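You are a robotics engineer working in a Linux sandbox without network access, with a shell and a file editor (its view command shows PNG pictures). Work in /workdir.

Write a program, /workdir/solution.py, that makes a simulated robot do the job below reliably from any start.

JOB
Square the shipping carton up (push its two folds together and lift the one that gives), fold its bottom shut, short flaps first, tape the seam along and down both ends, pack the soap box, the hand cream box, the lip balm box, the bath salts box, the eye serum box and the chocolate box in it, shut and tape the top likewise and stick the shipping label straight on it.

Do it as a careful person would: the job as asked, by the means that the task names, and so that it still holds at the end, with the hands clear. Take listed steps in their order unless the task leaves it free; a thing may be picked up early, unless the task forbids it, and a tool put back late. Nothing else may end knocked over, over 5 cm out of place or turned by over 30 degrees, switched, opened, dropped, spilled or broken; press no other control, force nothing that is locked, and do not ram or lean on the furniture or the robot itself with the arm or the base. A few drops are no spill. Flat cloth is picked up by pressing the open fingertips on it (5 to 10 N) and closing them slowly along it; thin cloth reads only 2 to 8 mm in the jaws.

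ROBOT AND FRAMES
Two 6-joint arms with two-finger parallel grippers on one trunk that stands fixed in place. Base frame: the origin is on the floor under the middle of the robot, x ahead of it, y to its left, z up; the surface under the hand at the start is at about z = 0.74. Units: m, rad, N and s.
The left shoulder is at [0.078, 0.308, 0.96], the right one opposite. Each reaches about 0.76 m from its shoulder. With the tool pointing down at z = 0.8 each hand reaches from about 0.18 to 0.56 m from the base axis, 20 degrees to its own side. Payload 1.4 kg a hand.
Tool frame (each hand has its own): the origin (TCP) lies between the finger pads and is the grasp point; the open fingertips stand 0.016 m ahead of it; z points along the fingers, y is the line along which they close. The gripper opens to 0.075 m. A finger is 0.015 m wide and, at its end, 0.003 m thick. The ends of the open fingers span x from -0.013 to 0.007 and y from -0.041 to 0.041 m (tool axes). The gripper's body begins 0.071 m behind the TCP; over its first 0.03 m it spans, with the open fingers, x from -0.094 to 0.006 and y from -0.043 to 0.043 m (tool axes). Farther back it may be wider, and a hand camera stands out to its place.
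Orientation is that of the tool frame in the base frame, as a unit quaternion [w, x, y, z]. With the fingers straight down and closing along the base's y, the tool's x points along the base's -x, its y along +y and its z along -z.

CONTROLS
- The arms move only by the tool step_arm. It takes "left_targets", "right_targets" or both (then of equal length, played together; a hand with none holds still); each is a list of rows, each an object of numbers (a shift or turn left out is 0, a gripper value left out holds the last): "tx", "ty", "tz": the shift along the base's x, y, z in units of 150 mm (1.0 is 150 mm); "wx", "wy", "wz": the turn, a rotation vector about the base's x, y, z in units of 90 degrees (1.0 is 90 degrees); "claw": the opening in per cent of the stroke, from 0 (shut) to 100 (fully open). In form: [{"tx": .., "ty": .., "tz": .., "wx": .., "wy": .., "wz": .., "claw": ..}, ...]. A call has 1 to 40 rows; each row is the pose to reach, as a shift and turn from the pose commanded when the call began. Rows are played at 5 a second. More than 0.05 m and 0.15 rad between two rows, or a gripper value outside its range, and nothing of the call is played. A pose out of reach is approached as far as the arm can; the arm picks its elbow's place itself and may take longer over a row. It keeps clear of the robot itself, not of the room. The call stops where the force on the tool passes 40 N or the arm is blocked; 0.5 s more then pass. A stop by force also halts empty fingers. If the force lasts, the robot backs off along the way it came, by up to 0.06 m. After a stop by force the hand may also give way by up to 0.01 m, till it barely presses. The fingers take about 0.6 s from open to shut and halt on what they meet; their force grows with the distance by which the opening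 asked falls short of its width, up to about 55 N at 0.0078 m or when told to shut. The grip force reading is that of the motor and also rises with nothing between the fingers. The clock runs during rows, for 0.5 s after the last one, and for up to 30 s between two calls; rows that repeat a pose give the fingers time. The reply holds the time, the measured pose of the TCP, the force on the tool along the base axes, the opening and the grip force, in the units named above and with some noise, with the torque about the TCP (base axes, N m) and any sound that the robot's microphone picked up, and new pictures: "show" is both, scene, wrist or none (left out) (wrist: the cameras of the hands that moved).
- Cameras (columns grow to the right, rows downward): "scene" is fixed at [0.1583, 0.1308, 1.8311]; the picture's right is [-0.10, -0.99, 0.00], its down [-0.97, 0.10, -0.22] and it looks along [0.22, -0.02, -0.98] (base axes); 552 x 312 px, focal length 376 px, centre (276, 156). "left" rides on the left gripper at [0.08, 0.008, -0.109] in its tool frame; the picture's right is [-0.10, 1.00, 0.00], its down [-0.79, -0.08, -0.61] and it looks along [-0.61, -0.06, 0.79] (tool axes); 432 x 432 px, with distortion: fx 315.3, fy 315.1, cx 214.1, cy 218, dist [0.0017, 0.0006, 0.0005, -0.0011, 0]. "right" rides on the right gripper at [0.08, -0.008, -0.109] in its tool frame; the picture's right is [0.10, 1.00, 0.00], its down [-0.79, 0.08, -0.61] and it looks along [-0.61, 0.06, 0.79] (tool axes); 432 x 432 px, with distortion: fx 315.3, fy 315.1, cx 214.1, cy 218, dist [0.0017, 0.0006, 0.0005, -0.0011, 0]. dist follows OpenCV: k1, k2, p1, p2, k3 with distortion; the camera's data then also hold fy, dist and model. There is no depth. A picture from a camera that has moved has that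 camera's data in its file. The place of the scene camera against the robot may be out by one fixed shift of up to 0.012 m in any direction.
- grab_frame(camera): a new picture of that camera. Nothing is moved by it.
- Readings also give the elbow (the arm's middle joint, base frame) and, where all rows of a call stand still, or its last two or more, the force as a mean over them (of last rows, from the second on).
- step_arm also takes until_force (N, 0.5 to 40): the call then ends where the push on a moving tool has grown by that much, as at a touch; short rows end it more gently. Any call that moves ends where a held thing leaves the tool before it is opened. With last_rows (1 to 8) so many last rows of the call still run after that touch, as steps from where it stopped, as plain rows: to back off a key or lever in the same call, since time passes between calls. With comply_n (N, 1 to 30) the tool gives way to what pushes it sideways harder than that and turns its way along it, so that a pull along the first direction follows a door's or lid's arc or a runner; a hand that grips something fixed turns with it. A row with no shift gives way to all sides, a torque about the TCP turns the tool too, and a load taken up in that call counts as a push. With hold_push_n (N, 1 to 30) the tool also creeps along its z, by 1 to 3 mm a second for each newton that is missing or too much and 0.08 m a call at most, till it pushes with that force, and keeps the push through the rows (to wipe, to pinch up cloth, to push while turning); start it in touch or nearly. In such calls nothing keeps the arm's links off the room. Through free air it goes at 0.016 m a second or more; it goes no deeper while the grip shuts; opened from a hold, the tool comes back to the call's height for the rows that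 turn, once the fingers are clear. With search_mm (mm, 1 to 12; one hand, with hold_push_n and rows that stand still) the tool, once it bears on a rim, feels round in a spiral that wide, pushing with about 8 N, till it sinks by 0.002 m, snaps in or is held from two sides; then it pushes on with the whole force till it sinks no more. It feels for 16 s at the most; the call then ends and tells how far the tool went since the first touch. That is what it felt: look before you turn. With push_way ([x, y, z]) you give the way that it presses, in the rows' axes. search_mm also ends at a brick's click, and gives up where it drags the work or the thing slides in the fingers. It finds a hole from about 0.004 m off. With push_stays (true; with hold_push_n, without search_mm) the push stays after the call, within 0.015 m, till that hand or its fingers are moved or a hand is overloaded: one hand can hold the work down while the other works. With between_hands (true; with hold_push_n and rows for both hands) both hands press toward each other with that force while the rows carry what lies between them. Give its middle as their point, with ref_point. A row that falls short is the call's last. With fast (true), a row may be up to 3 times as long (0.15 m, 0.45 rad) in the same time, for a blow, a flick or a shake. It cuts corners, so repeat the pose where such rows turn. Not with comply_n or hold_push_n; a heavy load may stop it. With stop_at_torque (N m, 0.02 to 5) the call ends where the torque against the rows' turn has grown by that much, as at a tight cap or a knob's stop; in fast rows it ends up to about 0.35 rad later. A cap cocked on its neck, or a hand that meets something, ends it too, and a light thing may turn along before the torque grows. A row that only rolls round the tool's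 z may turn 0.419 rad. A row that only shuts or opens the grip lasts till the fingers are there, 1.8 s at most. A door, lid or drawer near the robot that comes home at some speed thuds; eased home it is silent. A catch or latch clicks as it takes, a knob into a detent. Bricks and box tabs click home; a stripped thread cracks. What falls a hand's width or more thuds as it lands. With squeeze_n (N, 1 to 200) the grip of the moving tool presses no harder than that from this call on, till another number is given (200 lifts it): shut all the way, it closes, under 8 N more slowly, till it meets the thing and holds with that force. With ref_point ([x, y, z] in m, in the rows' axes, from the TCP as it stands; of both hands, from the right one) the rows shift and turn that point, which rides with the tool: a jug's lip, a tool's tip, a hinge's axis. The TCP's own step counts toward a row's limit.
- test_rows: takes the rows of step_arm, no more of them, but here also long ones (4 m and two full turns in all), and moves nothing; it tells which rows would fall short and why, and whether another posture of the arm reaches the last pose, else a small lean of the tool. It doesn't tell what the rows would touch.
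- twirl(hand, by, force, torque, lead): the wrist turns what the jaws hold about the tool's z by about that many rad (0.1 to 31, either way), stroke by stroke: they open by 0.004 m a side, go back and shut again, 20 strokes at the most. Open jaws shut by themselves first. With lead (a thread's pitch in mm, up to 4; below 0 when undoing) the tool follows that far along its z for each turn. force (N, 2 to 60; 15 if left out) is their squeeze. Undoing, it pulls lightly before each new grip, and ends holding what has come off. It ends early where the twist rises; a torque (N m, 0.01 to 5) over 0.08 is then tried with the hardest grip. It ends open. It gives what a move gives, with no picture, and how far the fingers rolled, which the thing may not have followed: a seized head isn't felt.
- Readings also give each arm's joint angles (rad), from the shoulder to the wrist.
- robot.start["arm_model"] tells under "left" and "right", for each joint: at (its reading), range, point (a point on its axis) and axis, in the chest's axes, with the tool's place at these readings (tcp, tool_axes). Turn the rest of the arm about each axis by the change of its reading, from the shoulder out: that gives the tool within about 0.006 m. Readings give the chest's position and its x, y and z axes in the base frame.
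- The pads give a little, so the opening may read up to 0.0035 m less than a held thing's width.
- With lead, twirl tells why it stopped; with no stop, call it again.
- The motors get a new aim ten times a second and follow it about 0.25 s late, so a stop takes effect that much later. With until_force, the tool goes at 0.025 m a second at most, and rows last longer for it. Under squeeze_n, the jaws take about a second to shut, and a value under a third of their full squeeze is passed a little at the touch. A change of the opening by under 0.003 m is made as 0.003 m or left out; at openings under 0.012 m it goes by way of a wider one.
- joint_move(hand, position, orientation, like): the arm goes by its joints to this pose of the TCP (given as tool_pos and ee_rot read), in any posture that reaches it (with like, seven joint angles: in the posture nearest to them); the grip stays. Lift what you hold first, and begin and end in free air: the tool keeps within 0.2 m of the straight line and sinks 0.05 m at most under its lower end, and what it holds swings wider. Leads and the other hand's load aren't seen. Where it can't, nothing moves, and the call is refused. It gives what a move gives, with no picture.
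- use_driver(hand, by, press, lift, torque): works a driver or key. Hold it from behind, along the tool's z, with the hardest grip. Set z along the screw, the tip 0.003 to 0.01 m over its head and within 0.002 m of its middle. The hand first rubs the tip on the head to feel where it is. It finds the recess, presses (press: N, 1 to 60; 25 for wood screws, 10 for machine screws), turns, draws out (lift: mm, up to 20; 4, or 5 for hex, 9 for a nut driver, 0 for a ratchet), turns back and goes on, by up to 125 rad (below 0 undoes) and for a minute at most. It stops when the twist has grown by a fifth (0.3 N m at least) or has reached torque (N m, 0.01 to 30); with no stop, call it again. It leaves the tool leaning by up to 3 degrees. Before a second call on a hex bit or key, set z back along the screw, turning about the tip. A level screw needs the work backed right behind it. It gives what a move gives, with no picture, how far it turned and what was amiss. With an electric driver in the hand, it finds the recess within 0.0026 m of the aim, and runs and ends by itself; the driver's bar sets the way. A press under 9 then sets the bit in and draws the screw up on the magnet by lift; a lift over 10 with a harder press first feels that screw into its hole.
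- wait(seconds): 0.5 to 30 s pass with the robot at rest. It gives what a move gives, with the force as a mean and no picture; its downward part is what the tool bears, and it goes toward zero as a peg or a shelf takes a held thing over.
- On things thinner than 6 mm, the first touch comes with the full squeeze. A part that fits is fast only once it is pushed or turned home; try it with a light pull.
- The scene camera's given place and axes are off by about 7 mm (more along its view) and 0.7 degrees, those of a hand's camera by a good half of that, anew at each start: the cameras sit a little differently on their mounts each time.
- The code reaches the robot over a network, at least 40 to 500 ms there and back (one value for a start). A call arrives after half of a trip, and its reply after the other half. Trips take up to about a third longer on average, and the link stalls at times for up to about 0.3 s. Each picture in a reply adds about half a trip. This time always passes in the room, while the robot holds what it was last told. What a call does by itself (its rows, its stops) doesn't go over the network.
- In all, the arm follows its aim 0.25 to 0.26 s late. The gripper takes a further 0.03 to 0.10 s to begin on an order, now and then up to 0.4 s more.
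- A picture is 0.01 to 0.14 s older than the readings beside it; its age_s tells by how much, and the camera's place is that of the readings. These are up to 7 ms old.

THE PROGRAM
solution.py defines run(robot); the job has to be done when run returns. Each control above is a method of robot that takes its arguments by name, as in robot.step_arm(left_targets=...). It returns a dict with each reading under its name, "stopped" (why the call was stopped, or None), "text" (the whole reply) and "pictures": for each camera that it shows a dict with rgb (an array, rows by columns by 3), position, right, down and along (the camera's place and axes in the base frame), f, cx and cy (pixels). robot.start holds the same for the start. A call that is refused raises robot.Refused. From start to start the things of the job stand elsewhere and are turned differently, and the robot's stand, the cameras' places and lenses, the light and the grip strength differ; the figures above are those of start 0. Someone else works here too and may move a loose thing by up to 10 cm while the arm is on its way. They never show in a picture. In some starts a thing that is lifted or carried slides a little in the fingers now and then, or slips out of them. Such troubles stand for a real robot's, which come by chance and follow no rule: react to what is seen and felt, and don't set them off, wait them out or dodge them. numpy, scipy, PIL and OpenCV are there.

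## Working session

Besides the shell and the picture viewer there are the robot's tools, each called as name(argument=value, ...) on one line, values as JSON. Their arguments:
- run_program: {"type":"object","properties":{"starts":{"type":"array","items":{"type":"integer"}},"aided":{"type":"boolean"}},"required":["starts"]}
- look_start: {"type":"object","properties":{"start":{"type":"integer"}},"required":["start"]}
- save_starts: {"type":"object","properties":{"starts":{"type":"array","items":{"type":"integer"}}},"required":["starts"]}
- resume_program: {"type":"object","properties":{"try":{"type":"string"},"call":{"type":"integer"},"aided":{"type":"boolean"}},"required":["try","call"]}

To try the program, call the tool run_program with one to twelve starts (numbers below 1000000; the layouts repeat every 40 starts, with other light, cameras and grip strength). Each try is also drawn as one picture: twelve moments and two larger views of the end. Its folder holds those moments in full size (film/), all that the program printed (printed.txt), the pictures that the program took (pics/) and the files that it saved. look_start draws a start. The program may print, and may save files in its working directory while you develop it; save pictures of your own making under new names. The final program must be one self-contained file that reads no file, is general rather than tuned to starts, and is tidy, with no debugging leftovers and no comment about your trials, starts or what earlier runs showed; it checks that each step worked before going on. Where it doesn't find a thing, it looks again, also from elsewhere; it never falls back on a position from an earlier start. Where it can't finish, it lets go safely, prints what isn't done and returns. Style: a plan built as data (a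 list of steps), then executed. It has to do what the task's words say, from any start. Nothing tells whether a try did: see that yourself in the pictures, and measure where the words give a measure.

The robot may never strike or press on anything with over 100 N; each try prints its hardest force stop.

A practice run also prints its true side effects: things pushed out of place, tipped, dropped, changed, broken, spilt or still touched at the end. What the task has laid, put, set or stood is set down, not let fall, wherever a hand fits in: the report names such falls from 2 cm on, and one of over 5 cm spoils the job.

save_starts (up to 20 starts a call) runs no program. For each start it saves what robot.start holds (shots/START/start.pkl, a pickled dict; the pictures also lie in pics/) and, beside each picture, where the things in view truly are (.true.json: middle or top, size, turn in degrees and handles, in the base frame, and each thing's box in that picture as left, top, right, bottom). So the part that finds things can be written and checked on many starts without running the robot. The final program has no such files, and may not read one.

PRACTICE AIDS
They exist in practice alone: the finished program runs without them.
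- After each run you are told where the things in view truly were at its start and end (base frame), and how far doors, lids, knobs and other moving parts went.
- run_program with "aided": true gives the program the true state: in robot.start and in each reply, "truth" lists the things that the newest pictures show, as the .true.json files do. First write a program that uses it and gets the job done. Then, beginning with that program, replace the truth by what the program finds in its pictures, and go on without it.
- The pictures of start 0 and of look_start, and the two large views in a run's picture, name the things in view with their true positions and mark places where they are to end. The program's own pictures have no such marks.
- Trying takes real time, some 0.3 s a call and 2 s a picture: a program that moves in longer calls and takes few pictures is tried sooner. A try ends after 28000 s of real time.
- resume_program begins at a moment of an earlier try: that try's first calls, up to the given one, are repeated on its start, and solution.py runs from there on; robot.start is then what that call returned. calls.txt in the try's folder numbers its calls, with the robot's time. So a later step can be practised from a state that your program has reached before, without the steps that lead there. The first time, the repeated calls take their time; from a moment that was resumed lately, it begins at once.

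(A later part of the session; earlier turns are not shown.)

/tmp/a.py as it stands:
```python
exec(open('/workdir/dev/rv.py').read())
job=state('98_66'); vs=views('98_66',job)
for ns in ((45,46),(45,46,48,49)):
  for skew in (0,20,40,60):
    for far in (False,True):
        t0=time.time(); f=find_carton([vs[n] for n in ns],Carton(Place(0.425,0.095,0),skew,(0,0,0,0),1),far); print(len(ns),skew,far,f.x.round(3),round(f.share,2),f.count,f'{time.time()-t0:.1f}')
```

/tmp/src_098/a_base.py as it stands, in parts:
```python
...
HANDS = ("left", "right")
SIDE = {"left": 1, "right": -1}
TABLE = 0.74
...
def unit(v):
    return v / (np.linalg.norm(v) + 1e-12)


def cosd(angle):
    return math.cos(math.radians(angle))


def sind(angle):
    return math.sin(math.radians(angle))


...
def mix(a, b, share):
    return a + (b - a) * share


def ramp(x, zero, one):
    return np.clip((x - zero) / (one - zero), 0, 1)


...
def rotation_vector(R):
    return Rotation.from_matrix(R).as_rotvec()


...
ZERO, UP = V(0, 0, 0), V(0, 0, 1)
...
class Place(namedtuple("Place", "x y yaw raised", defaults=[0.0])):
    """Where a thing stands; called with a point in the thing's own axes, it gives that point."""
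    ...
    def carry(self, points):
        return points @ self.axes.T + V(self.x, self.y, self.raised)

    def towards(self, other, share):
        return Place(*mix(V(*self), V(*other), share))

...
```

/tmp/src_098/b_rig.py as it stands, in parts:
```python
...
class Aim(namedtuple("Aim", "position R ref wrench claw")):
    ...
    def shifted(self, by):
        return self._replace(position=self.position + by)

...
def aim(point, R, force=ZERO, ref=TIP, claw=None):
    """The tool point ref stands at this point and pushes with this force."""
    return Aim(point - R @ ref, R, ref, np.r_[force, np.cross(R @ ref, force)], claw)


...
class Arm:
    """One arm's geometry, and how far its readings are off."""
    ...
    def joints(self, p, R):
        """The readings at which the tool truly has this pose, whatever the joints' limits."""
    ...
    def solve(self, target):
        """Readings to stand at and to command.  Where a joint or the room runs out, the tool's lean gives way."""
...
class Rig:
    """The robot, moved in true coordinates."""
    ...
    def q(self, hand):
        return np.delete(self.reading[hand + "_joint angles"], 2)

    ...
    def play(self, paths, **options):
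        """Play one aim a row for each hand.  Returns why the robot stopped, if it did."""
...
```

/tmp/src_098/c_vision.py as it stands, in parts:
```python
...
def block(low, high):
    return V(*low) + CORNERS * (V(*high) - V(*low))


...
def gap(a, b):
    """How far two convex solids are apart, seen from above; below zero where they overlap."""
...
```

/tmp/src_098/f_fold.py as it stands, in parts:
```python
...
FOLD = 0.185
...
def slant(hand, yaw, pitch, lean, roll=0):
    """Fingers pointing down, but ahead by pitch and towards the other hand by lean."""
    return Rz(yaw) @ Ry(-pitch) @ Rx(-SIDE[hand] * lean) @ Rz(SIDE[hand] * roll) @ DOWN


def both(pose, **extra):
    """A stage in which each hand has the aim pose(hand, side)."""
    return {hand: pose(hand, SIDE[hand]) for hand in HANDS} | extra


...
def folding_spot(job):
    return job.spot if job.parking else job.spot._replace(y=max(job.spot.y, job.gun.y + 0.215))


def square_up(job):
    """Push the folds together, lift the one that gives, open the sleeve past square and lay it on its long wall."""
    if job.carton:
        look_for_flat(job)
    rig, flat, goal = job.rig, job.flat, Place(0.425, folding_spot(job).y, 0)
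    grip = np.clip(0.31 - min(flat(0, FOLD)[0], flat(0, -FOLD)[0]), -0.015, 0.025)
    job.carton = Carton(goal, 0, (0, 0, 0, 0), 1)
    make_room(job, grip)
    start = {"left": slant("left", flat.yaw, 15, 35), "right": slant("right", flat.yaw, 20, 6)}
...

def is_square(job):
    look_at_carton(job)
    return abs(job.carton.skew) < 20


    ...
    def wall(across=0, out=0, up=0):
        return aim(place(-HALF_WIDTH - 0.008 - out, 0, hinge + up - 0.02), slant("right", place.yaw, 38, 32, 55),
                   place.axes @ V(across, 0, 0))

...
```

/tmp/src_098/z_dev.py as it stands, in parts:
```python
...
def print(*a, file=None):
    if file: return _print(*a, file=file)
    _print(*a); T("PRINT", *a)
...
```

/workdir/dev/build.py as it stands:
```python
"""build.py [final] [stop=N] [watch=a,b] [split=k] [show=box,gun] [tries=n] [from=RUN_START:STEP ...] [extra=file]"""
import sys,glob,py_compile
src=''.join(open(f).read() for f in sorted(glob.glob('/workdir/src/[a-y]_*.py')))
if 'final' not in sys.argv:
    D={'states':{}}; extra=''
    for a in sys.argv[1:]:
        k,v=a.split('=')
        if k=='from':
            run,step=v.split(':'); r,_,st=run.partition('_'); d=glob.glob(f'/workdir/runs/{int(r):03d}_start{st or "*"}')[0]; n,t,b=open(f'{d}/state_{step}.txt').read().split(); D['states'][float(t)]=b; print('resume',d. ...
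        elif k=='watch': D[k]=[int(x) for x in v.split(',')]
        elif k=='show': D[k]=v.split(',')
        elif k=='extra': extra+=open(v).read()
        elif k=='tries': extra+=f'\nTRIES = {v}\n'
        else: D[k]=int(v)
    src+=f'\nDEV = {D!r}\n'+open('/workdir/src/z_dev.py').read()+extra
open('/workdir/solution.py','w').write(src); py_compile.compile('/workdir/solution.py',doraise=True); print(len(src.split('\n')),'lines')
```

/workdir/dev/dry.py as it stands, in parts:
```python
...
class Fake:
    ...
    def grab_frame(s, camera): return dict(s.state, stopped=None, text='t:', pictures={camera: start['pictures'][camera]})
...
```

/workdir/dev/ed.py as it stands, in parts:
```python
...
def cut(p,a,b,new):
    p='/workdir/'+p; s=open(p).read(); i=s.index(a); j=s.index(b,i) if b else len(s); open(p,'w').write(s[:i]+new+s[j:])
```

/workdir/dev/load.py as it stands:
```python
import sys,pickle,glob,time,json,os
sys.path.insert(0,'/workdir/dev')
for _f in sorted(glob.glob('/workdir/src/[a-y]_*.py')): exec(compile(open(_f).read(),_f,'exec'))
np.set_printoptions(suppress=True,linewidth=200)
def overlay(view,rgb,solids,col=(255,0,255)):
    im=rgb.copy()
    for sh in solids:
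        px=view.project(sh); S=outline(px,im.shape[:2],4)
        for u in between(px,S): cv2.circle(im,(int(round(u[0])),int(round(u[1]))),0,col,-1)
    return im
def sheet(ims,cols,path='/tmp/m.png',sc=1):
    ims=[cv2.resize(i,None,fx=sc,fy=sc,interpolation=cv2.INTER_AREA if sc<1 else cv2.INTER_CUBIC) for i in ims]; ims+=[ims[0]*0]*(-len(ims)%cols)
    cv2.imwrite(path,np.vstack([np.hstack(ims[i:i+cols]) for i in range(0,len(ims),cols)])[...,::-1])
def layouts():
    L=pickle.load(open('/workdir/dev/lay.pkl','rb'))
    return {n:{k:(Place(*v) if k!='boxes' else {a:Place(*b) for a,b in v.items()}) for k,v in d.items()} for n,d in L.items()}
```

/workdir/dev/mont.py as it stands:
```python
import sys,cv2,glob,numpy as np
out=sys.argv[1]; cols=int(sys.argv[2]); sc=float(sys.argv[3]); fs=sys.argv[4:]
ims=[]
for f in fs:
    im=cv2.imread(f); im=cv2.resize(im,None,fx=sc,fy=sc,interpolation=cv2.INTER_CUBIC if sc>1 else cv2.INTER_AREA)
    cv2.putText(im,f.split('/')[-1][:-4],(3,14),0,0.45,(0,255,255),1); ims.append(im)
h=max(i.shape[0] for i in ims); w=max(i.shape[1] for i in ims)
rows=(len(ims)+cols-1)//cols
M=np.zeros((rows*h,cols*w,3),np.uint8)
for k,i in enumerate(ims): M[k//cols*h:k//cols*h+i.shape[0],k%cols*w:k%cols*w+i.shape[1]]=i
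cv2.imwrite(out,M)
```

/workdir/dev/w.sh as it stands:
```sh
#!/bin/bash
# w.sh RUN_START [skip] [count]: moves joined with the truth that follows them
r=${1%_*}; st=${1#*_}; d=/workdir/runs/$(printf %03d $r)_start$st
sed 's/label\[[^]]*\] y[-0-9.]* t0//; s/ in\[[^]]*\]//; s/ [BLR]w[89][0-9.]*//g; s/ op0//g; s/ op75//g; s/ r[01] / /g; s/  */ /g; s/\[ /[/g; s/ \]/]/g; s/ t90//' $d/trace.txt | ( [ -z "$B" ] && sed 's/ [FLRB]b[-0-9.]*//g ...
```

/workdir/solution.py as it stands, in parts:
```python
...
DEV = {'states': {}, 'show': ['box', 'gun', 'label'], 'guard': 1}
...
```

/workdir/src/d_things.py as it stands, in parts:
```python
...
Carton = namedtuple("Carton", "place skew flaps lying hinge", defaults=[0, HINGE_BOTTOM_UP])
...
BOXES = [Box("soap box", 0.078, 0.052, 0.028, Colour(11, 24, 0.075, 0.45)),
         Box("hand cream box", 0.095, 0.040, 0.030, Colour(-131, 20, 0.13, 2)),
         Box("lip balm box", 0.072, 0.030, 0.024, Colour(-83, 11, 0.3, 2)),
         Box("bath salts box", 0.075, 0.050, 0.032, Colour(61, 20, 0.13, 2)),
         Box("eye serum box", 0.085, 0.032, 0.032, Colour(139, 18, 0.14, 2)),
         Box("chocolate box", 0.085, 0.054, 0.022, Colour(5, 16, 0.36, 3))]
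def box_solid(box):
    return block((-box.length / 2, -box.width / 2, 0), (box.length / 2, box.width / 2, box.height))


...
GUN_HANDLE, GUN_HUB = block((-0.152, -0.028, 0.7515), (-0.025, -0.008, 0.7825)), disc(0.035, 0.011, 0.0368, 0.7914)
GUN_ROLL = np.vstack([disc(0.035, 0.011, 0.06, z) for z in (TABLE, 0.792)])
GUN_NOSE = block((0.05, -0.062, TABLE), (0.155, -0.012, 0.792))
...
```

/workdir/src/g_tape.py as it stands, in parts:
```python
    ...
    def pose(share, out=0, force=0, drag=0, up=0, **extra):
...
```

```bash
cd /workdir; grep -m1 -o "Bw[-0-9.]* .*" runs/098_start66/trace.txt | grep -o "[BLR]w[-0-9.]*" | tr '\n' ' '; echo; grep -o "[BLR]w[-0-9.]*" runs/098_start66/trace.txt | grep Bw | uniq | tr '\n' ' '; for s in 41 45 46 48 52 55 57 63; do echo; awk '$1=="====" && $2==3 {on=1} $1=="====" && $2==4 {on=0} on' runs/098_start$s/trace.txt | grep -E "left t|\| l" | sed -n '4,7p;9p' | sed -E 's/ (soap|hand|lip|bath|eye|chocolate|label|feeder|gun|in)\[[^]]*\]( y[-0-9.]* t[0-9]*)?//g; s/ [FLRB][bt][-0-9.]+//g; s/  */ /g; s/ op0//g' | cut -c1-140 | grep -v "^.*op75" | sed -n '1,2p;$p'; done; python3 dev/mont.py /tmp/m.png 2 1 $(ls runs/098_start66/pics/*.png | tail -n +4 | sed -n '31,32p')
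```

```text
Bw178 Rw2 
Bw178 Bw112.1 Bw115.4 Bw122.8 Bw139.9 
[62] t=122 | l [0.374 0.171 0.796] e[2 1 2] r1 F[-3 6 1] | r [ 0.401 -0.145 0.835] e[-4 9 -1] r2 F[-0 -5 0] 
[63] t=125 | l [0.409 0.092 0.885] e[-1 -4 1] r1 F[-5 7 -2] | r [ 0.406 -0.06 0.89 ] e[-4 1 5] r2 F[ -1 -10 4] 
[65] t=140 | l [0.408 0.2 0.979] e[-2 -1 -5] r1 F[ 1 0 -2] | r [ 0.409 -0.128 0.954] e[-1 1 -4] r1 F[-1 1 -0] 

[31] t=68 | l [0.494 0.269 0.742] e[ 1 0 12] r1 F[-2 2 5] | r [ 0.524 -0.125 0.737] e[1 1 7] r0 F[-5 -1 3] 
[32] t=70 | l [0.492 0.253 0.741] e[-2 -4 -0] r1 F[-2 2 6] | r [ 0.522 -0.112 0.738] e[-1 3 1] r1 F[-1 -3 0] 
[34] t=80 | l [0.408 0.129 0.887] e[-2 -3 -3] r1 F[ 1 8 -2] | r [ 0.407 -0.025 0.889] e[-3 0 3] r1 F[ 3 -8 -1] 

[31] t=74 | l [0.507 0.273 0.741] e[ 1 0 11] r0 F[-2 1 6] | r [ 0.57 -0.116 0.739] e[1 2 9] r1 F[ 1 -0 4] 
[32] t=76 | l [0.506 0.261 0.741] e[-2 -1 -0] r1 F[-0 3 6] | r [ 0.563 -0.101 0.739] e[-4 6 -0] r1 F[-2 -2 0] 
[34] t=86 | l [0.41 0.141 0.888] e[ 0 -3 -1] r1 F[ 2 7 -0] | r [ 0.409 -0.015 0.891] e[-1 -3 3] r1 F[-2 -8 2] 

[31] t=75 | l [0.438 0.347 0.742] e[ 1 0 12] r0 F[0 1 4] | r [ 0.488 -0.044 0.739] e[1 2 9] r0 F[-3 -0 3] 
[32] t=77 | l [0.438 0.333 0.741] e[-1 -3 -0] r1 F[-1 4 5] | r [ 0.484 -0.03 0.741] e[-2 5 1] r1 F[-1 -3 -1] 
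[34] t=87 | l [0.407 0.153 0.889] e[-3 -5 -1] r1 F[-3 8 -1] | r [0.411 0.001 0.891] e[ 1 -1 4] r1 F[-2 -8 -1] 

[31] t=69 | l [0.435 0.35 0.742] e[ 2 -0 12] r0 F[-2 1 5] | r [ 0.533 -0.034 0.738] e[ 1 -1 8] r0 F[-0 -0 3] 
[32] t=71 | l [0.431 0.336 0.741] e[-4 -4 -0] r2 F[-0 3 5] | r [ 0.527 -0.019 0.739] e[-2 3 0] r1 F[ 0 -3 0] 
[34] t=80 | l [0.409 0.146 0.887] e[-1 -3 -3] r1 F[ 2 7 -2] | r [ 0.407 -0.009 0.891] e[-3 -1 4] r1 F[-1 -8 -1] 

[94] t=180 | l [0.437 0.106 0.802] e[ 3 -11 4] r2 F[ 2 4 -0] | r [ 0.455 -0.204 0.845] e[11 5 6] r3 F[ 2 -5 2] 
[95] t=183 | l [0.406 0.085 0.886] e[-4 -3 -2] r2 F[-4 6 -1] | r [ 0.407 -0.069 0.89 ] e[-3 0 2] r1 F[ -2 -10 -1] 
[97] t=199 | l [0.406 0.192 0.983] e[-4 -1 -5] r1 F[-2 -1 -1] | r [ 0.408 -0.137 0.956] e[-2 1 -5] r1 F[-2 2 -1] 

[87] t=170 | l [0.449 0.094 0.804] e[ 4 -12 7] r3 F[ 4 2 -1] | r [ 0.476 -0.213 0.847] e[12 7 8] r3 F[ 3 -5 4] 
[88] t=173 | l [0.407 0.085 0.885] e[-3 -3 -3] r1 F[ 1 7 -2] | r [ 0.406 -0.07 0.891] e[-4 -1 3] r2 F[-1 -8 0] 
[90] t=189 | l [0.409 0.192 0.982] e[-1 -0 -4] r1 F[-0 -0 -1] | r [ 0.41 -0.138 0.958] e[-0 -0 -3] r1 F[ 0 0 -0] 

[76] t=144 | l [0.445 0.117 0.802] e[ 2 -8 5] r2 F[-1 4 0] | r [ 0.453 -0.196 0.843] e[10 6 5] r3 F[ 1 -4 0] 
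[77] t=148 | l [0.408 0.085 0.883] e[-2 -2 -6] r0 F[-2 8 -2] | r [ 0.407 -0.068 0.889] e[-3 1 3] r2 F[-3 -8 1] 
[79] t=164 | l [0.406 0.193 0.982] e[-4 -0 -5] r1 F[-0 1 -2] | r [ 0.408 -0.137 0.954] e[-2 1 -6] r1 F[-1 0 -1] 
```

View /workdir/runs/098_start66/film/06_135s.png

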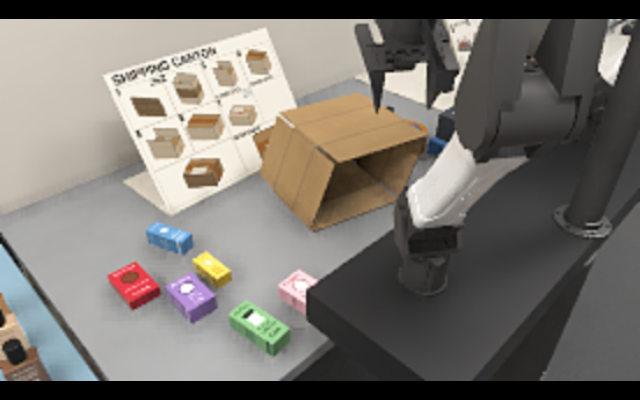

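```bash
cd /workdir; sed -i 's/for skew in (0,20,40,60)/for skew in (-20,-40,-60)/; s/for ns in ((45,46),(45,46,48,49))/for ns in ((45,46),)/' /tmp/a.py; python3 /tmp/a.py
python3 - <<'E'
exec(open('dev/ed.py').read())
cut('src/f_fold.py','def square_up(job):','def is_square(job):','''def fold_grip(job, hand, flat, grip, lean):
    """The tool's axes at a fold: pitched further ahead where the arm would be stretched too straight to feel a push."""
    def merit(pitch):
        target = aim(flat(grip, SIDE[hand] * FOLD, TABLE), slant(hand, flat.yaw, pitch, lean))
        return min(job.rig.arms[hand].joints(target.position, target.R)[2], 1) - pitch / 500

    return max(range(15 if hand == "left" else 20, 36, 5), key=merit)


def square_up(job):
    """Push the folds together, lift the one that gives, open the sleeve past square and lay it on its long wall."""
    ajar = sleeve_angle(job) if job.carton else 0
    rig, flat, goal = job.rig, job.flat, Place(0.425, folding_spot(job).y, 0)
    grip = np.clip(0.31 - min(flat(0, FOLD)[0], flat(0, -FOLD)[0]), -0.015, 0.025)
    pitch = {hand: fold_pitch(job, hand, grip) for hand in HANDS}
    floor = dict.fromkeys(HANDS, TABLE + 0.002)
    job.carton = Carton(goal, 0, (0, 0, 0, 0), 1)
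    job.guesses = [job.carton._replace(skew=skew) for skew in (0, -20, -40, -60)]

    def opened(front, end, force, step=0.015, out=0, up=0):
        """The front wall and the right end wall rise by these angles from the corner that stays on the table."""
        risen = ramp(max(front + end, 2 * end), 35, 150)
        share = ramp(front + end, ajar + 10, 135) if ajar and end < 86 else risen
        corner = Place(*flat(grip, -0.035)[:2], flat.yaw).towards(Place(*goal(grip, -0.112)[:2], 0), share)
        left = corner(0, 0.2215 * cosd(front) + out, floor["left"] + 0.2215 * sind(front) + up)
        right = corner(0, -0.151 * cosd(end) - out, floor["right"] + 0.149 * sind(end) + up / 3)
        way = force * unit(right - left)
        return {"left": aim(left, slant("left", corner.yaw, mix(pitch["left"], 10, risen), 35 + 10 * risen), way),
                "right": aim(right, slant("right", corner.yaw, mix(pitch["right"], 10, risen), 6 + 39 * risen), -way), "step": step}

    def beside(z, **extra):
        start = opened(0, ajar, 0, out=0.013)
        return both(lambda hand, side: start[hand].shifted((z - TABLE - 0.002) * UP), **extra)

    def push(force, lift, down, out=0, **extra):
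        left = flat(grip, FOLD + 0.002 + out, floor["left"] + lift)
        right = flat(grip, -FOLD - 0.002 - out, floor["right"] + 0.001)
        way = unit(right - left)
        return {"left": aim(left, start["left"], force * way - down * UP),
                "right": aim(right, start["right"], -force * way - UP), **extra}


''')
E
git -C /workdir status 2>/dev/null | head -1; cp /tmp/src_098/f_fold.py src/f_fold.py; cat dev/ed.py; cat dev/fake.py | head -50
```

```text
2 -20 False [  0.438   0.082 -14.063 -22.093  -0.345  -1.564  -0.981  -2.911] 0.95 263 0.0
2 -20 True [  0.438   0.082 -14.063 -22.093  -0.345  -1.564  -0.981  -2.911] 0.95 263 0.1
2 -40 False [  0.438   0.083 -13.978 -22.71   -0.671  -1.613  -1.537  -1.483] 0.94 260 0.0
2 -40 True [  0.438   0.083 -13.99  -22.74   -0.64   -1.665  -1.698  -1.386] 0.94 262 0.1
2 -60 False [  0.45    0.132 -14.233 -56.824   2.772  -4.313  -2.161  -2.875] 0.57 137 0.0
2 -60 True [  0.496   0.092  75.909 -59.325  -0.714   0.      1.143  -0.705] 0.58 145 0.1
def sub(p,*pairs):
    p='/workdir/'+p; s=open(p).read()
    for a,b in pairs:
        assert a in s,(p,a)
        s=s.replace(a,b)
    open(p,'w').write(s)
def cut(p,a,b,new):
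    p='/workdir/'+p; s=open(p).read(); i=s.index(a); j=s.index(b,i) if b else len(s); open(p,'w').write(s[:i]+new+s[j:])
"""ideal robot for dry runs: reports lean given away and clearances"""
exec(open('/workdir/dev/load.py').read()); import geo
from scipy.spatial import cKDTree
class Fake:
    class Refused(Exception): pass
    def __init__(s):
        s.start={'t':0,'text':''}; s.t=0
        for h in HANDS: s.set(s.start,h,HOME); s.start[h+'_opening']=0.075
    def set(s,d,h,q):
        p,R=Arm(h).pose(q); x,y,z,w=Rotation.from_matrix(R).as_quat(); d.update({h+'_tool_pos':p,h+'_ee_rot':[w,x,y,z],h+'_joint angles':np.insert(q,2,0),h+'_contact_force':[0,0,0]})
    def wait(s,seconds): s.t+=seconds; return {'text':''}
LOG=[]
def cloud(rig,h,q,op):
    p,R,_,pts=rig.arms[h].chain(q); P,tip=geo.hand_points(h,op); g=getattr(getattr(rig,'job',None),'grasp',None)
    if g is not None and h=='right':
        G=np.vstack([GUN_ROLL,GUN_NOSE,GUN_HANDLE])-GUN_LEVEL*UP; P=np.vstack([P,(G-g.at)@g.axes]); tip=np.r_[tip,np.ones(len(G),bool)]
    return P@R.T+p,tip
def fplay(s,paths,**o):
    W={}; rec={}
    for h in HANDS:
        op=s.opening(h); W[h]=[]
        if h not in paths: W[h]=[cloud(s,h,s.q(h),op)[0]]*len(next(iter(paths.values()))); continue
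        give=miss=jump=0; ql=s.q(h)
        for t in paths[h]:
            q=s.arms[h].solve(t)[0]; p,R=s.arms[h].pose(q); op=op if t.claw is None else max(t.claw,getattr(s,'held',{}).get(h,0)); jump=max(jump,np.abs(q-ql).max()); ql=q
            give=max(give,np.degrees(np.linalg.norm(rotation_vector(R@t.R.T)))); miss=max(miss,np.linalg.norm(p+R@t.ref-t.point)); P,tip=cloud(s,h,q,op); W[h].append(P)
        s.robot.set(s.reading,h,q); s.reading[h+'_opening']=op; s.aims[h]=t._replace(claw=None)
        ob=[(V(0,0,0.24),np.eye(3),V(2,2,0.5)),(V(0,0,0.5),np.eye(3),V(0.18,0.45,0.39))]+getattr(s,'obst',[])
        D=np.array([np.min([geo.box_dist(w,*b) for b in ob],0) for w in W[h]]); rec[h]=(give,miss*1000,D[:,tip].min()*1000,D[:,~tip].min()*1000,jump)
    hh=min(cKDTree(a).query(c)[0].min() for a,c in list(zip(W['left'],W['right']))[::2]); s.robot.t+=0.2*len(W['left'])+0.7
    s.heard='rip snap'; LOG.append((rec,hh*1000,len(W['left'])))
Rig.play=fplay
def report(full=False):
    if full:
        for rec,hh,n in LOG: print(f'  {n:3d} rows',' '.join(f"{h[0]}: give {r[0]:2.0f} miss {r[1]:2.0f} tip {r[2]:3.0f} body {r[3]:3.0f} dq {r[4]:.2f} |" for h,r in rec.items()),f'hands {hh:.0f}')
    s=' '.join(f"{h[0]} give {max([r[h][0] for r,_,_ in LOG if h in r]+[0]):2.0f} miss {max([r[h][1] for r,_,_ in LOG if h in r]+[0]):2.0f} body {min([r[h][3] for r,_,_ in LOG if h in r]+[999]):3.0f} |" for h in HANDS)+f" hands {min(x[1] for x in LOG):.0f}"; LOG.clear(); return s
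def fake_job(n):
    d=layouts()[n]; job=Job(Fake()); job.rig.job=job; job.flat,job.gun,job.gun_home,job.label,job.boxes=d['flat'],d['gun'],d['gun'],d['label'],d['boxes']
    job.boxes={k:v._replace(yaw=wrap(v.yaw,180)) for k,v in job.boxes.items()}
    src=open('/workdir/src/e_job.py').read(); import textwrap; exec(textwrap.dedent(src[src.index('    xs, ys, _, _ ='):src.index('def look_at_carton')]),globals(),{'job':job}); return job
def solid_ob(place,z0,z1,hx,hy): return (place(z=(z0+z1)/2),place.axes,V(hx,hy,(z1-z0)/2))
def all_obst(job,carton=True):
    ob=[solid_ob(Place(*job.label(0.012)[:2],job.label.yaw),0.74,0.815,0.07,0.05)]+[solid_ob(job.boxes[b.name],0.74,0.74+b.height,b.length/2,b.width/2) for b in BOXES if b.name in job.boxes]
    if job.grasp is None: ob+=[solid_ob(Place(*job.gun(0.035,0.011)[:2],0),0.74,0.792,0.05,0.05),solid_ob(Place(*job.gun(0,-0.018)[:2],job.gun.yaw),0.74,0.783,0.153,0.012)]
    job.rig.obst=ob+([solid_ob(job.carton.place,0.74,job.hinge,0.078,0.113)] if carton else [])
```

```bash
cd /workdir; cat > /tmp/x.py <<'E'
def _fine(s, paths, **o):
    n=len(next(iter(paths.values())))
    if not DEV.get("watching") or s.robot.n<36 or n<3 or s.robot.n>75: return play(s,paths,**o)
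    for i in range(0,n,2):
        r=play(s,{h:p[i:i+2] for h,p in paths.items()},**o); s.robot.grab_frame(camera="scene")
        if r: return r
Rig.play=_fine
E
python3 dev/build.py from=98_66:3 stop=4 watch=3 since=9998 tries=1 extra=/tmp/x.py
```

```text
resume 098_start66 call 33
2199 lines
```

resume_program(try="098_start66", call=33, aided=true)

```text
start 66: the program ran to its end; ended at 128 s after 22 calls; force stops 0; side effects: none; picture: runs/099_start66/film.png
truly, at the start (base frame, m): soap box middle [0.231, 0.371, 0.754], turned -85.0 degrees; shipping carton inside top [0.391, 0.23, 0.818], turned -118.0 degrees; hand cream box middle [0.229, 0.472, 0.755], turned -83.0 degrees; lip balm box middle [0.391, 0.449, 0.752], turned -89.0 degrees; bath salts box middle [0.356, 0.513, 0.756], turned -91.0 degrees; eye serum box middle [0.516, 0.458, 0.756], turned -71.0 degrees; chocolate box middle [0.454, 0.565, 0.751], turned -91.0 degrees; shipping label middle [0.32, -0.317, 0.815], turned -89.0 degrees; shipping carton right bottom flap middle [0.268, 0.086, 0.744], turned to -0.0 degrees (shut 90.0, open 0.0); shipping carton right wall middle [0.34, 0.047, 0.744], turned to 2.0 degrees (shut 90.0, open 0.0); shipping carton back bottom flap middle [0.281, 0.119, 0.751], turned to 0.0 degrees (shut 90.0, open 0.0); shipping carton back wall middle [0.357, 0.078, 0.751], turned to 178.0 degrees (shut 90.0, open 0.0); shipping carton back top flap middle [0.433, 0.037, 0.751], turned to 0.0 degrees (shut 90.0, open 0.0); flat cocoa foundation bottle middle [0.38, 0.76, 0.787], turned -99.0 degrees; blue tape gun middle [0.395, -0.17, 0.769], turned -2.0 degrees; shipping carton front bottom flap middle [0.352, 0.251,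 0.742], turned to 0.0 degrees (shut 90.0, open 0.0)
truly, at the end (base frame, m): soap box middle [0.231, 0.371, 0.754], turned -85.0 degrees; shipping carton inside top [0.391, 0.238, 0.818], turned -118.0 degrees; hand cream box middle [0.229, 0.472, 0.755], turned -83.0 degrees; lip balm box middle [0.391, 0.449, 0.752], turned -89.0 degrees; bath salts box middle [0.356, 0.513, 0.756], turned -91.0 degrees; eye serum box middle [0.516, 0.458, 0.756], turned -71.0 degrees; chocolate box middle [0.454, 0.565, 0.751], turned -91.0 degrees; shipping label middle [0.32, -0.317, 0.815], turned -89.0 degrees; shipping carton back bottom flap middle [0.28, 0.128, 0.751], turned to 0.0 degrees (shut 90.0, open 0.0); label feeder middle [0.346, -0.317, 0.777], turned -89.0 degrees; shipping carton right bottom flap middle [0.267, 0.095, 0.744], turned to -0.0 degrees (shut 90.0, open 0.0); shipping carton front bottom flap middle [0.352, 0.259, 0.742], turned to 0.1 degrees (shut 90.0, open 0.0); shipping carton left bottom flap middle [0.372, 0.288, 0.748], turned to 0.0 degrees (shut 90.0, open 0.0); blue tape gun middle [0.395, -0.17, 0.769], turned -2.0 degrees; shipping carton back wall middle [0.356, 0.087, 0.751], turned to 178.0 degrees (shut 90.0, open 0.0); shipping carton right wall middle [0.339, 0.055, 0.744], turned to 2.0 degrees (shut 90.0, open 0.0)
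truly, parts that move: shipping carton right bottom flap turns from 90 (shut) to 0 (open) degrees: -0 at the start, -0 to -0 on the way, -0 at the end; shipping carton right wall turns from 90 (shut) to 0 (open) degrees: 2 at the start, 2 to 2 on the way, 2 at the end; shipping carton back bottom flap turns from 90 (shut) to 0 (open) degrees: 0 at the start, 0 to 0 on the way, 0 at the end; shipping carton back wall turns from 90 (shut) to 0 (open) degrees: 178 at the start, 178 to 178 on the way, 178 at the end; shipping carton back top flap turns from 90 (shut) to 0 (open) degrees: 0 at the start, 0 to 0 on the way, 0 at the end; shipping carton front bottom flap turns from 90 (shut) to 0 (open) degrees: 0 at the start, 0 to 0.1 on the way, 0.1 at the end; shipping carton left bottom flap turns from 90 (shut) to 0 (open) degrees: 0 at the start, 0 to 0 on the way, 0 at the end; shipping carton left wall turns from 90 (shut) to 0 (open) degrees: 2 at the start, 2 to 2 on the way, 2 at the end
square the carton up: the move was stopped: stopped in row 2 (right hand): the arm was blocked; the commanded pose is now the measured one
withdraw: the carton does not stand as it should
FAILED square the carton up
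```

```bash
cd /workdir; bash dev/w.sh 99_66 1 14 | sed -E 's/ (soap|hand|lip|bath|eye|chocolate|gun|feeder)\[[^]]*\]( y[-0-9.]*)?( t[0-9]*)?//g' | cut -c1-200
```

```text
==== 3 square the carton up
[34] t=88 | l [0.486 0.32 0.852] e[-3 0 2] r5 F[-6 -2 0] GIVE5 | r [0.303 -0.031 0.851] e[-0 -1 1] F[0 -0 0] 
[35] t=92 | l [0.491 0.321 0.741] e[1 2 11] F[-2 -0 3] GIVE3 | r [0.305 -0.029 0.738] e[1 1 8] r14 F[-2 -1 7] GIVE15 
[36] t=94 | l [0.48 0.308 0.741] e[-4 -2 -1] F[4 3 5] | r [0.311 -0.017 0.739] e[3 3 0] r13 F[-2 -3 2] GIVE15 
[37] t=96 | l [0.479 0.305 0.742] e[-5 -4 1] r2 F[5 10 3] | r [0.312 -0.014 0.74] e[3 7 1] r13 F[-6 -8 0] GIVE13 || Bt0 Bw178 Lt0 Lw2
[39] NOTE ['stopped in row 2 (right hand): the arm was blocked; the commanded pose is now the measured one']
[39] t=98 | l [0.481 0.309 0.741] e[-3 -0 -0] F[2 1 1] | r [0.303 -0.026 0.739] e[-5 -5 -0] r14 F[-0 -1 -0] GIVE13 stopped in row 2 (right hand): the arm was blocked; the commanded pose is now the mea
PRINT square the carton up: the move was stopped: stopped in row 2 (right hand): the arm was blocked; the commanded pose is now the measured one
==== None withdraw
[42] t=105 | l [0.483 0.337 1.018] e[-3 -5 -3] r22 F[1 1 -0] op12 GIVE22 | r [0.312 -0.002 1.021] e[9 13 -0] r5 F[-2 -2 -2] op12 GIVE2 
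[43] t=109 | l [0.178 0.215 1.069] e[-0 -4 1] r2 F[1 0 2] | r [0.192 -0.207 1.069] e[11 15 2] r4 F[2 1 2] 
[46] t=114 | l [0.289 0.207 1.112] e[-2 -0 -2] F[-1 0 -1] | r [0.274 -0.029 1.1] e[-1 -3 -1] F[0 -1 -2] 
[47] left t=114 Bt0 Bw178 Ft0.1 Lw2
```

```bash
cd /workdir; sed -i 's/s.robot.n<36/s.robot.n<37/' /tmp/x.py; python3 dev/build.py from=98_66:3 stop=4 watch=3 since=9998 tries=1 extra=/tmp/x.py
```

```text
resume 098_start66 call 33
2199 lines
```

resume_program(try="098_start66", call=33, aided=true)

```text
start 66: the program ran to its end; ended at 200 s after 78 calls; force stops 0; side effects: none; picture: runs/100_start66/film.png
truly, at the start (base frame, m): soap box middle [0.231, 0.371, 0.754], turned -85.0 degrees; shipping carton inside top [0.391, 0.23, 0.818], turned -118.0 degrees; hand cream box middle [0.229, 0.472, 0.755], turned -83.0 degrees; lip balm box middle [0.391, 0.449, 0.752], turned -89.0 degrees; bath salts box middle [0.356, 0.513, 0.756], turned -91.0 degrees; eye serum box middle [0.516, 0.458, 0.756], turned -71.0 degrees; chocolate box middle [0.454, 0.565, 0.751], turned -91.0 degrees; shipping label middle [0.32, -0.317, 0.815], turned -89.0 degrees; shipping carton right bottom flap middle [0.268, 0.086, 0.744], turned to -0.0 degrees (shut 90.0, open 0.0); shipping carton right wall middle [0.34, 0.047, 0.744], turned to 2.0 degrees (shut 90.0, open 0.0); shipping carton back bottom flap middle [0.281, 0.119, 0.751], turned to 0.0 degrees (shut 90.0, open 0.0); shipping carton back wall middle [0.357, 0.078, 0.751], turned to 178.0 degrees (shut 90.0, open 0.0); shipping carton back top flap middle [0.433, 0.037, 0.751], turned to 0.0 degrees (shut 90.0, open 0.0); flat cocoa foundation bottle middle [0.38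, 0.76, 0.787], turned -99.0 degrees; blue tape gun middle [0.395, -0.17, 0.769], turned -2.0 degrees; shipping carton front bottom flap middle [0.352, 0.251, 0.742], turned to 0.0 degrees (shut 90.0, open 0.0)
truly, at the end (base frame, m): shipping carton middle [0.427, 0.092, 0.742], turned -90.0 degrees; soap box middle [0.231, 0.371, 0.754], turned -85.0 degrees; hand cream box middle [0.229, 0.472, 0.755], turned -83.0 degrees; lip balm box middle [0.391, 0.449, 0.752], turned -89.0 degrees; bath salts box middle [0.356, 0.513, 0.756], turned -91.0 degrees; eye serum box middle [0.516, 0.458, 0.756], turned -71.0 degrees; chocolate box middle [0.454, 0.565, 0.751], turned -91.0 degrees; shipping label middle [0.32, -0.317, 0.815], turned -89.0 degrees; shipping carton back bottom flap middle [0.34, 0.036, 0.884], turned to 0.0 degrees (shut 90.0, open 0.0); shipping carton left bottom flap middle [0.345, 0.176, 0.814], turned to 0.0 degrees (shut 90.0, open 0.0); label feeder middle [0.346, -0.317, 0.777], turned -89.0 degrees; shipping carton right bottom flap middle [0.344, -0.047, 0.812], turned to 0.3 degrees (shut 90.0, open 0.0); shipping carton left wall middle [0.428, 0.176, 0.814], turned to 67.8 degrees (shut 90.0, open 0.0); shipping carton back wall middle [0.427, 0.036, 0.884], turned to 112.2 degrees (shut 90.0, open 0.0); shipping carton front bottom flap middle [0.341, 0.093, 0.742], turned to 0.5 degrees (shut 90.0, open 0.0); blue tape gun middle [0.395, -0.17, 0.769], turned -2.0 degrees
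truly, parts that move: shipping carton right bottom flap turns from 90 (shut) to 0 (open) degrees: -0 at the start, -0 to 0.3 on the way, 0.3 at the end; shipping carton right wall turns from 90 (shut) to 0 (open) degrees: 2 at the start, 2 to 135 on the way, 67.8 at the end; shipping carton back bottom flap turns from 90 (shut) to 0 (open) degrees: 0 at the start, 0 to 0 on the way, 0 at the end; shipping carton back wall turns from 90 (shut) to 0 (open) degrees: 178 at the start, 45 to 178 on the way, 112.2 at the end; shipping carton back top flap turns from 90 (shut) to 0 (open) degrees: 0 at the start, 0 to 0 on the way, 0 at the end; shipping carton front bottom flap turns from 90 (shut) to 0 (open) degrees: 0 at the start, 0 to 0.6 on the way, 0.5 at the end; shipping carton left bottom flap turns from 90 (shut) to 0 (open) degrees: 0 at the start, 0 to 0 on the way, 0 at the end; shipping carton left wall turns from 90 (shut) to 0 (open) degrees: 2 at the start, 2 to 135 on the way, 67.8 at the end
square the carton up: the carton does not stand as it should
withdraw: the carton does not stand as it should
FAILED square the carton up
```

```bash
cd /workdir; grep -v "^    fit" runs/100_start66/trace.txt | sed -E 's/ (soap|hand|lip|bath|eye|chocolate|gun|feeder|label|in)\[[^]]*\]( y[-0-9.]*)?( t[0-9]*)?//g; s/ [FLRB][bt][-0-9.]+//g; s/ op0//g; s/  */ /g' | cut -c1-160 | sed -n 5,26p
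```

```text
[37] t=101 | l [0.456 0.262 0.798] e[-4 -2 -1] r2 F[ 2 7 -0] GIVE5 | r [ 0.368 -0.036 0.843] e[-1 14 5] r3 F[-3 -4 2] GIVE13 
[38] t=102 | l [0.447 0.235 0.818] e[ -6 -10 2] r3 F[ 4 6 -0] | r [ 0.384 -0.037 0.859] e[ 1 16 10] r4 F[-2 -3 1] 
[39] scene t=102 C[0.421, 0.137, 0.781] y-105 t21 Bw100.3 Lw79.7 Rw79.7
[40] t=104 | l [0.44 0.214 0.835] e[ -6 -12 2] r3 F[ 2 3 -0] | r [ 0.399 -0.042 0.869] e[ 2 14 10] r3 F[ 0 -2 -0] 
[41] scene t=104 C[0.421, 0.118, 0.791] y-101 t25 Bw90.1 Lw89.9 Rw89.9
[42] t=106 | l [0.436 0.194 0.852] e[ -5 -11 2] r2 F[ 2 3 -0] | r [ 0.407 -0.044 0.876] e[-2 12 7] r3 F[-1 -2 0] 
[43] scene t=106 C[0.423, 0.101, 0.8] y-97 t30 Bw81 Lw99 Rw99
[44] t=108 | l [0.431 0.171 0.865] e[ -4 -10 1] r3 F[ 2 3 -1] | r [ 0.416 -0.041 0.882] e[-3 11 6] r2 F[-3 -1 -1] 
[45] scene t=108 C[0.424, 0.082, 0.807] y-94 t34 Bw68.2 Lw111.8 Rw111.8
[46] t=110 | l [0.427 0.148 0.881] e[ -2 -10 3] r2 F[ 2 1 -1] | r [ 0.425 -0.037 0.89 ] e[-4 12 7] r3 F[-3 -1 -0] 
[47] scene t=110 C[0.426, 0.065, 0.813] y-90 t40 Bw56 Lw124 Rw124
[48] t=112 | l [0.425 0.141 0.887] e[ -5 -10 1] r2 F[-3 0 -1] | r [ 0.425 -0.012 0.895] e[-5 10 9] r3 F[-2 -4 2] 
[49] scene t=112 C[0.425, 0.062, 0.817] y-89 t43 Bw45 Lw135 Rw135
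[50] t=114 | l [0.425 0.142 0.886] e[-4 -5 -3] r2 F[-1 8 -0] | r [ 0.428 -0.002 0.902] e[-1 8 15] r3 F[-4 -8 2] 
[51] scene t=114 C[0.426, 0.064, 0.816] y-89 t43 Bw45 Lw135 Rw135
[53] t=127 | l [0.428 0.144 0.885] e[ -2 -10 4] r2 F[3 3 0] | r [ 0.429 -0.001 0.902] e[-0 10 15] r3 F[ 0 -2 0] 
[54] scene t=127 C[0.427, 0.064, 0.815] y-90 t42 Bw45 Lw135 Rw135
[55] t=129 | l [0.427 0.158 0.869] e[ -3 -10 7] r2 F[-0 0 0] | r [ 0.43 -0.002 0.902] e[ 0 13 15] r3 F[-1 -1 1] 
[56] scene t=129 Bw50.3 Lw129.7 Rw129.7
[57] t=131 | l [0.427 0.171 0.849] e[-2 -8 7] r1 F[-0 1 -0] | r [ 0.431 -0.005 0.901] e[ 1 14 14] r3 F[-0 0 2] 
[58] scene t=131 C[0.426, 0.077, 0.798] y-90 t31 Bw57.9 Lw122.1 Rw122.1
[59] t=133 | l [0.43 0.184 0.824] e[ 1 -5 4] r1 F[ 2 1 -1] | r [ 0.431 -0.011 0.9 ] e[ 1 12 13] r3 F[ 1 -0 3] 
```

```bash
cd /workdir; grep -v "^    fit" runs/100_start66/trace.txt | sed -E 's/ (soap|hand|lip|bath|eye|chocolate|gun|feeder|label|in)\[[^]]*\]( y[-0-9.]*)?( t[0-9]*)?//g; s/ [FLRB][bt][-0-9.]+//g; s/ op0//g; s/  */ /g' | cut -c1-140 | sed -n 27,44p | grep -o "t=[0-9]* C.*\|t=[0-9]* Bw.*"; for d in runs/09[3-8]_*; do echo -n "${d#runs/}: "; grep -o "Bw[-0-9.]*" $d/trace.txt | uniq | head -9 | sed 's/Bw//' | tr '\n' ' '; echo; done
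```

```text
t=133 C[0.427, 0.083, 0.785] y-90 t23 Bw67.9 Lw112.1 Rw112.1
t=135 C[0.427, 0.088, 0.769] y-90 t15 Bw79.8 Lw100.2 Rw100.2
t=137 C[0.427, 0.092, 0.742] y-90 t0 Bw103.7 Lw76.3
t=139 C[0.427, 0.092, 0.742] y-90 t0 Bw112.2 Lw67.8
t=141 C[0.427, 0.092, 0.742] y-90 t0 Bw112.2 Lw67.8
t=143 C[0.427, 0.092, 0.742] y-90 t0 Bw112.2 Lw67.8
t=145 C[0.427, 0.092, 0.742] y-90 t0 Bw112.2 Lw67.8 Rw67.8
t=147 C[0.427, 0.092, 0.742] y-90 t0 Bw112.2 Lw67.8 Rw67.8
t=149 C[0.427, 0.092, 0.742] y-90 t0 Bw112.2 Lw67.8 Rw67.8
093_start40: 178 88 90.7 90.3 89.3 89.4 
093_start42: 178 88.1 92.7 92.5 91 88.1 
093_start47: 178 88.1 92.5 90.1 
093_start61: 178 88.1 92.1 92.3 90 
093_start70: 178 88.1 94.2 92.5 92.3 89.8 
093_start75: 178 
094_start40: 89.4 
095_start42: 87.8 
096_start53: 178 
096_start84: 178 
097_start53: 178 88 93.5 92.5 92.6 90.2 90.1 
097_start84: 178 96.8 99.6 92.5 92.6 
097_start99: 178 88 92.5 92.3 90 90.1 90.2 
098_start41: 178 88.1 92.4 89.8 90 90.1 
098_start45: 178 88 92.8 92.4 92.6 90.3 91.7 90.6 92.5 
098_start46: 178 88 92.4 92.1 92.2 
098_start48: 178 88 94.8 92.6 90 90.1 
098_start50: 178 
098_start52: 178 88.1 92.8 92.5 92.6 90.1 90 
098_start55: 178 88.1 92.5 92.6 
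098_start57: 178 88 92.1 92.6 
098_start63: 178 88 93.5 92.5 92.6 88.1 89.5 
098_start66: 178 112.1 115.4 122.8 139.9 
```

```bash
cd /workdir; cat > /tmp/a.py <<'E'
exec(open('/workdir/dev/load.py').read())
L=layouts(); A={h:Arm(h) for h in HANDS}
def grip_of(flat): return np.clip(0.31 - min(flat(0, FOLD)[0], flat(0, -FOLD)[0]), -0.015, 0.025)
def ease(flat):
    w=0;q3=9
    for h,(p,l) in {"left":(15,35),"right":(20,6)}.items():
        t=aim(flat(grip_of(flat), SIDE[h] * (FOLD + 0.002), 0.74), slant(h,flat.yaw,p,l)); q=A[h].solve(t)[0]; w=max(w,np.degrees(np.linalg.norm(rotation_vector(A[h].pose(q)[1]@t.R.T)))); q3=min(q3,q[2])
    return w,q3
for n,d in L.items():
    flat=d['flat']
    for share in np.arange(0,1.01,0.1):
        e=flat.towards(Place(0.44,flat.y,0),share); w,q3=ease(e)
        if w<6 and q3>0.95: break
    if share:
        S=block((-0.124,-0.186,0),(0.124,0.186,0))
        bx=[d['boxes'][b.name].carry(box_solid(b)) for b in BOXES]; gn=[d['gun'].carry(p) for p in (GUN_ROLL,GUN_NOSE,GUN_HANDLE)]
        g=lambda f,T: min(gap(f.carry(S),t) for t in T)*1000
        print(f'{n}: ({flat.x:.2f},{flat.y:.2f},{flat.yaw:.0f}) share {share:.1f} -> ({e.x:.3f},{e.yaw:.0f}) boxes {g(flat,bx):.0f}->{g(e,bx):.0f} gun {g(flat,gn):.0f}->{g(e,gn):.0f}')
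E
python3 /tmp/a.py
```

```text
0: (0.38,0.10,15) share 0.1 -> (0.389,14) boxes 4->2 gun 73->71
2: (0.36,-0.01,-26) share 0.5 -> (0.399,-13) boxes 24->32 gun 68->17
4: (0.43,0.12,-31) share 0.3 -> (0.435,-22) boxes 26->35 gun 9->27
9: (0.49,0.07,-18) share 0.1 -> (0.485,-16) boxes 12->2 gun 5->7
10: (0.35,-0.17,-39) share 0.6 -> (0.404,-16) boxes 17->-28 gun 26->27
14: (0.39,0.10,-33) share 0.4 -> (0.412,-20) boxes 29->45 gun 45->-9
18: (0.54,0.16,-12) share 0.4 -> (0.502,-7) boxes -20->-8 gun 114->109
20: (0.34,-0.01,18) share 0.4 -> (0.381,11) boxes 42->34 gun 38->24
22: (0.35,0.13,5) share 0.1 -> (0.355,4) boxes 24->13 gun 70->68
24: (0.39,0.06,-37) share 0.4 -> (0.412,-22) boxes 74->74 gun -1->-11
26: (0.38,0.14,-28) share 0.4 -> (0.402,-17) boxes 67->61 gun 26->32
28: (0.35,0.18,-15) share 0.3 -> (0.379,-10) boxes 7->-1 gun 28->42
29: (0.54,0.09,20) share 0.2 -> (0.523,16) boxes 17->24 gun 21->30
33: (0.41,0.01,-22) share 0.1 -> (0.412,-20) boxes 57->59 gun 2->-7
34: (0.37,-0.02,14) share 0.2 -> (0.386,11) boxes 33->15 gun 68->66
35: (0.42,0.10,-26) share 0.1 -> (0.420,-23) boxes 38->38 gun 12->17
36: (0.37,0.14,-31) share 0.5 -> (0.405,-15) boxes 47->53 gun 72->28
37: (0.38,0.00,-37) share 0.5 -> (0.409,-18) boxes 31->32 gun 75->77
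38: (0.50,0.12,27) share 0.2 -> (0.485,22) boxes 49->57 gun 26->38
```

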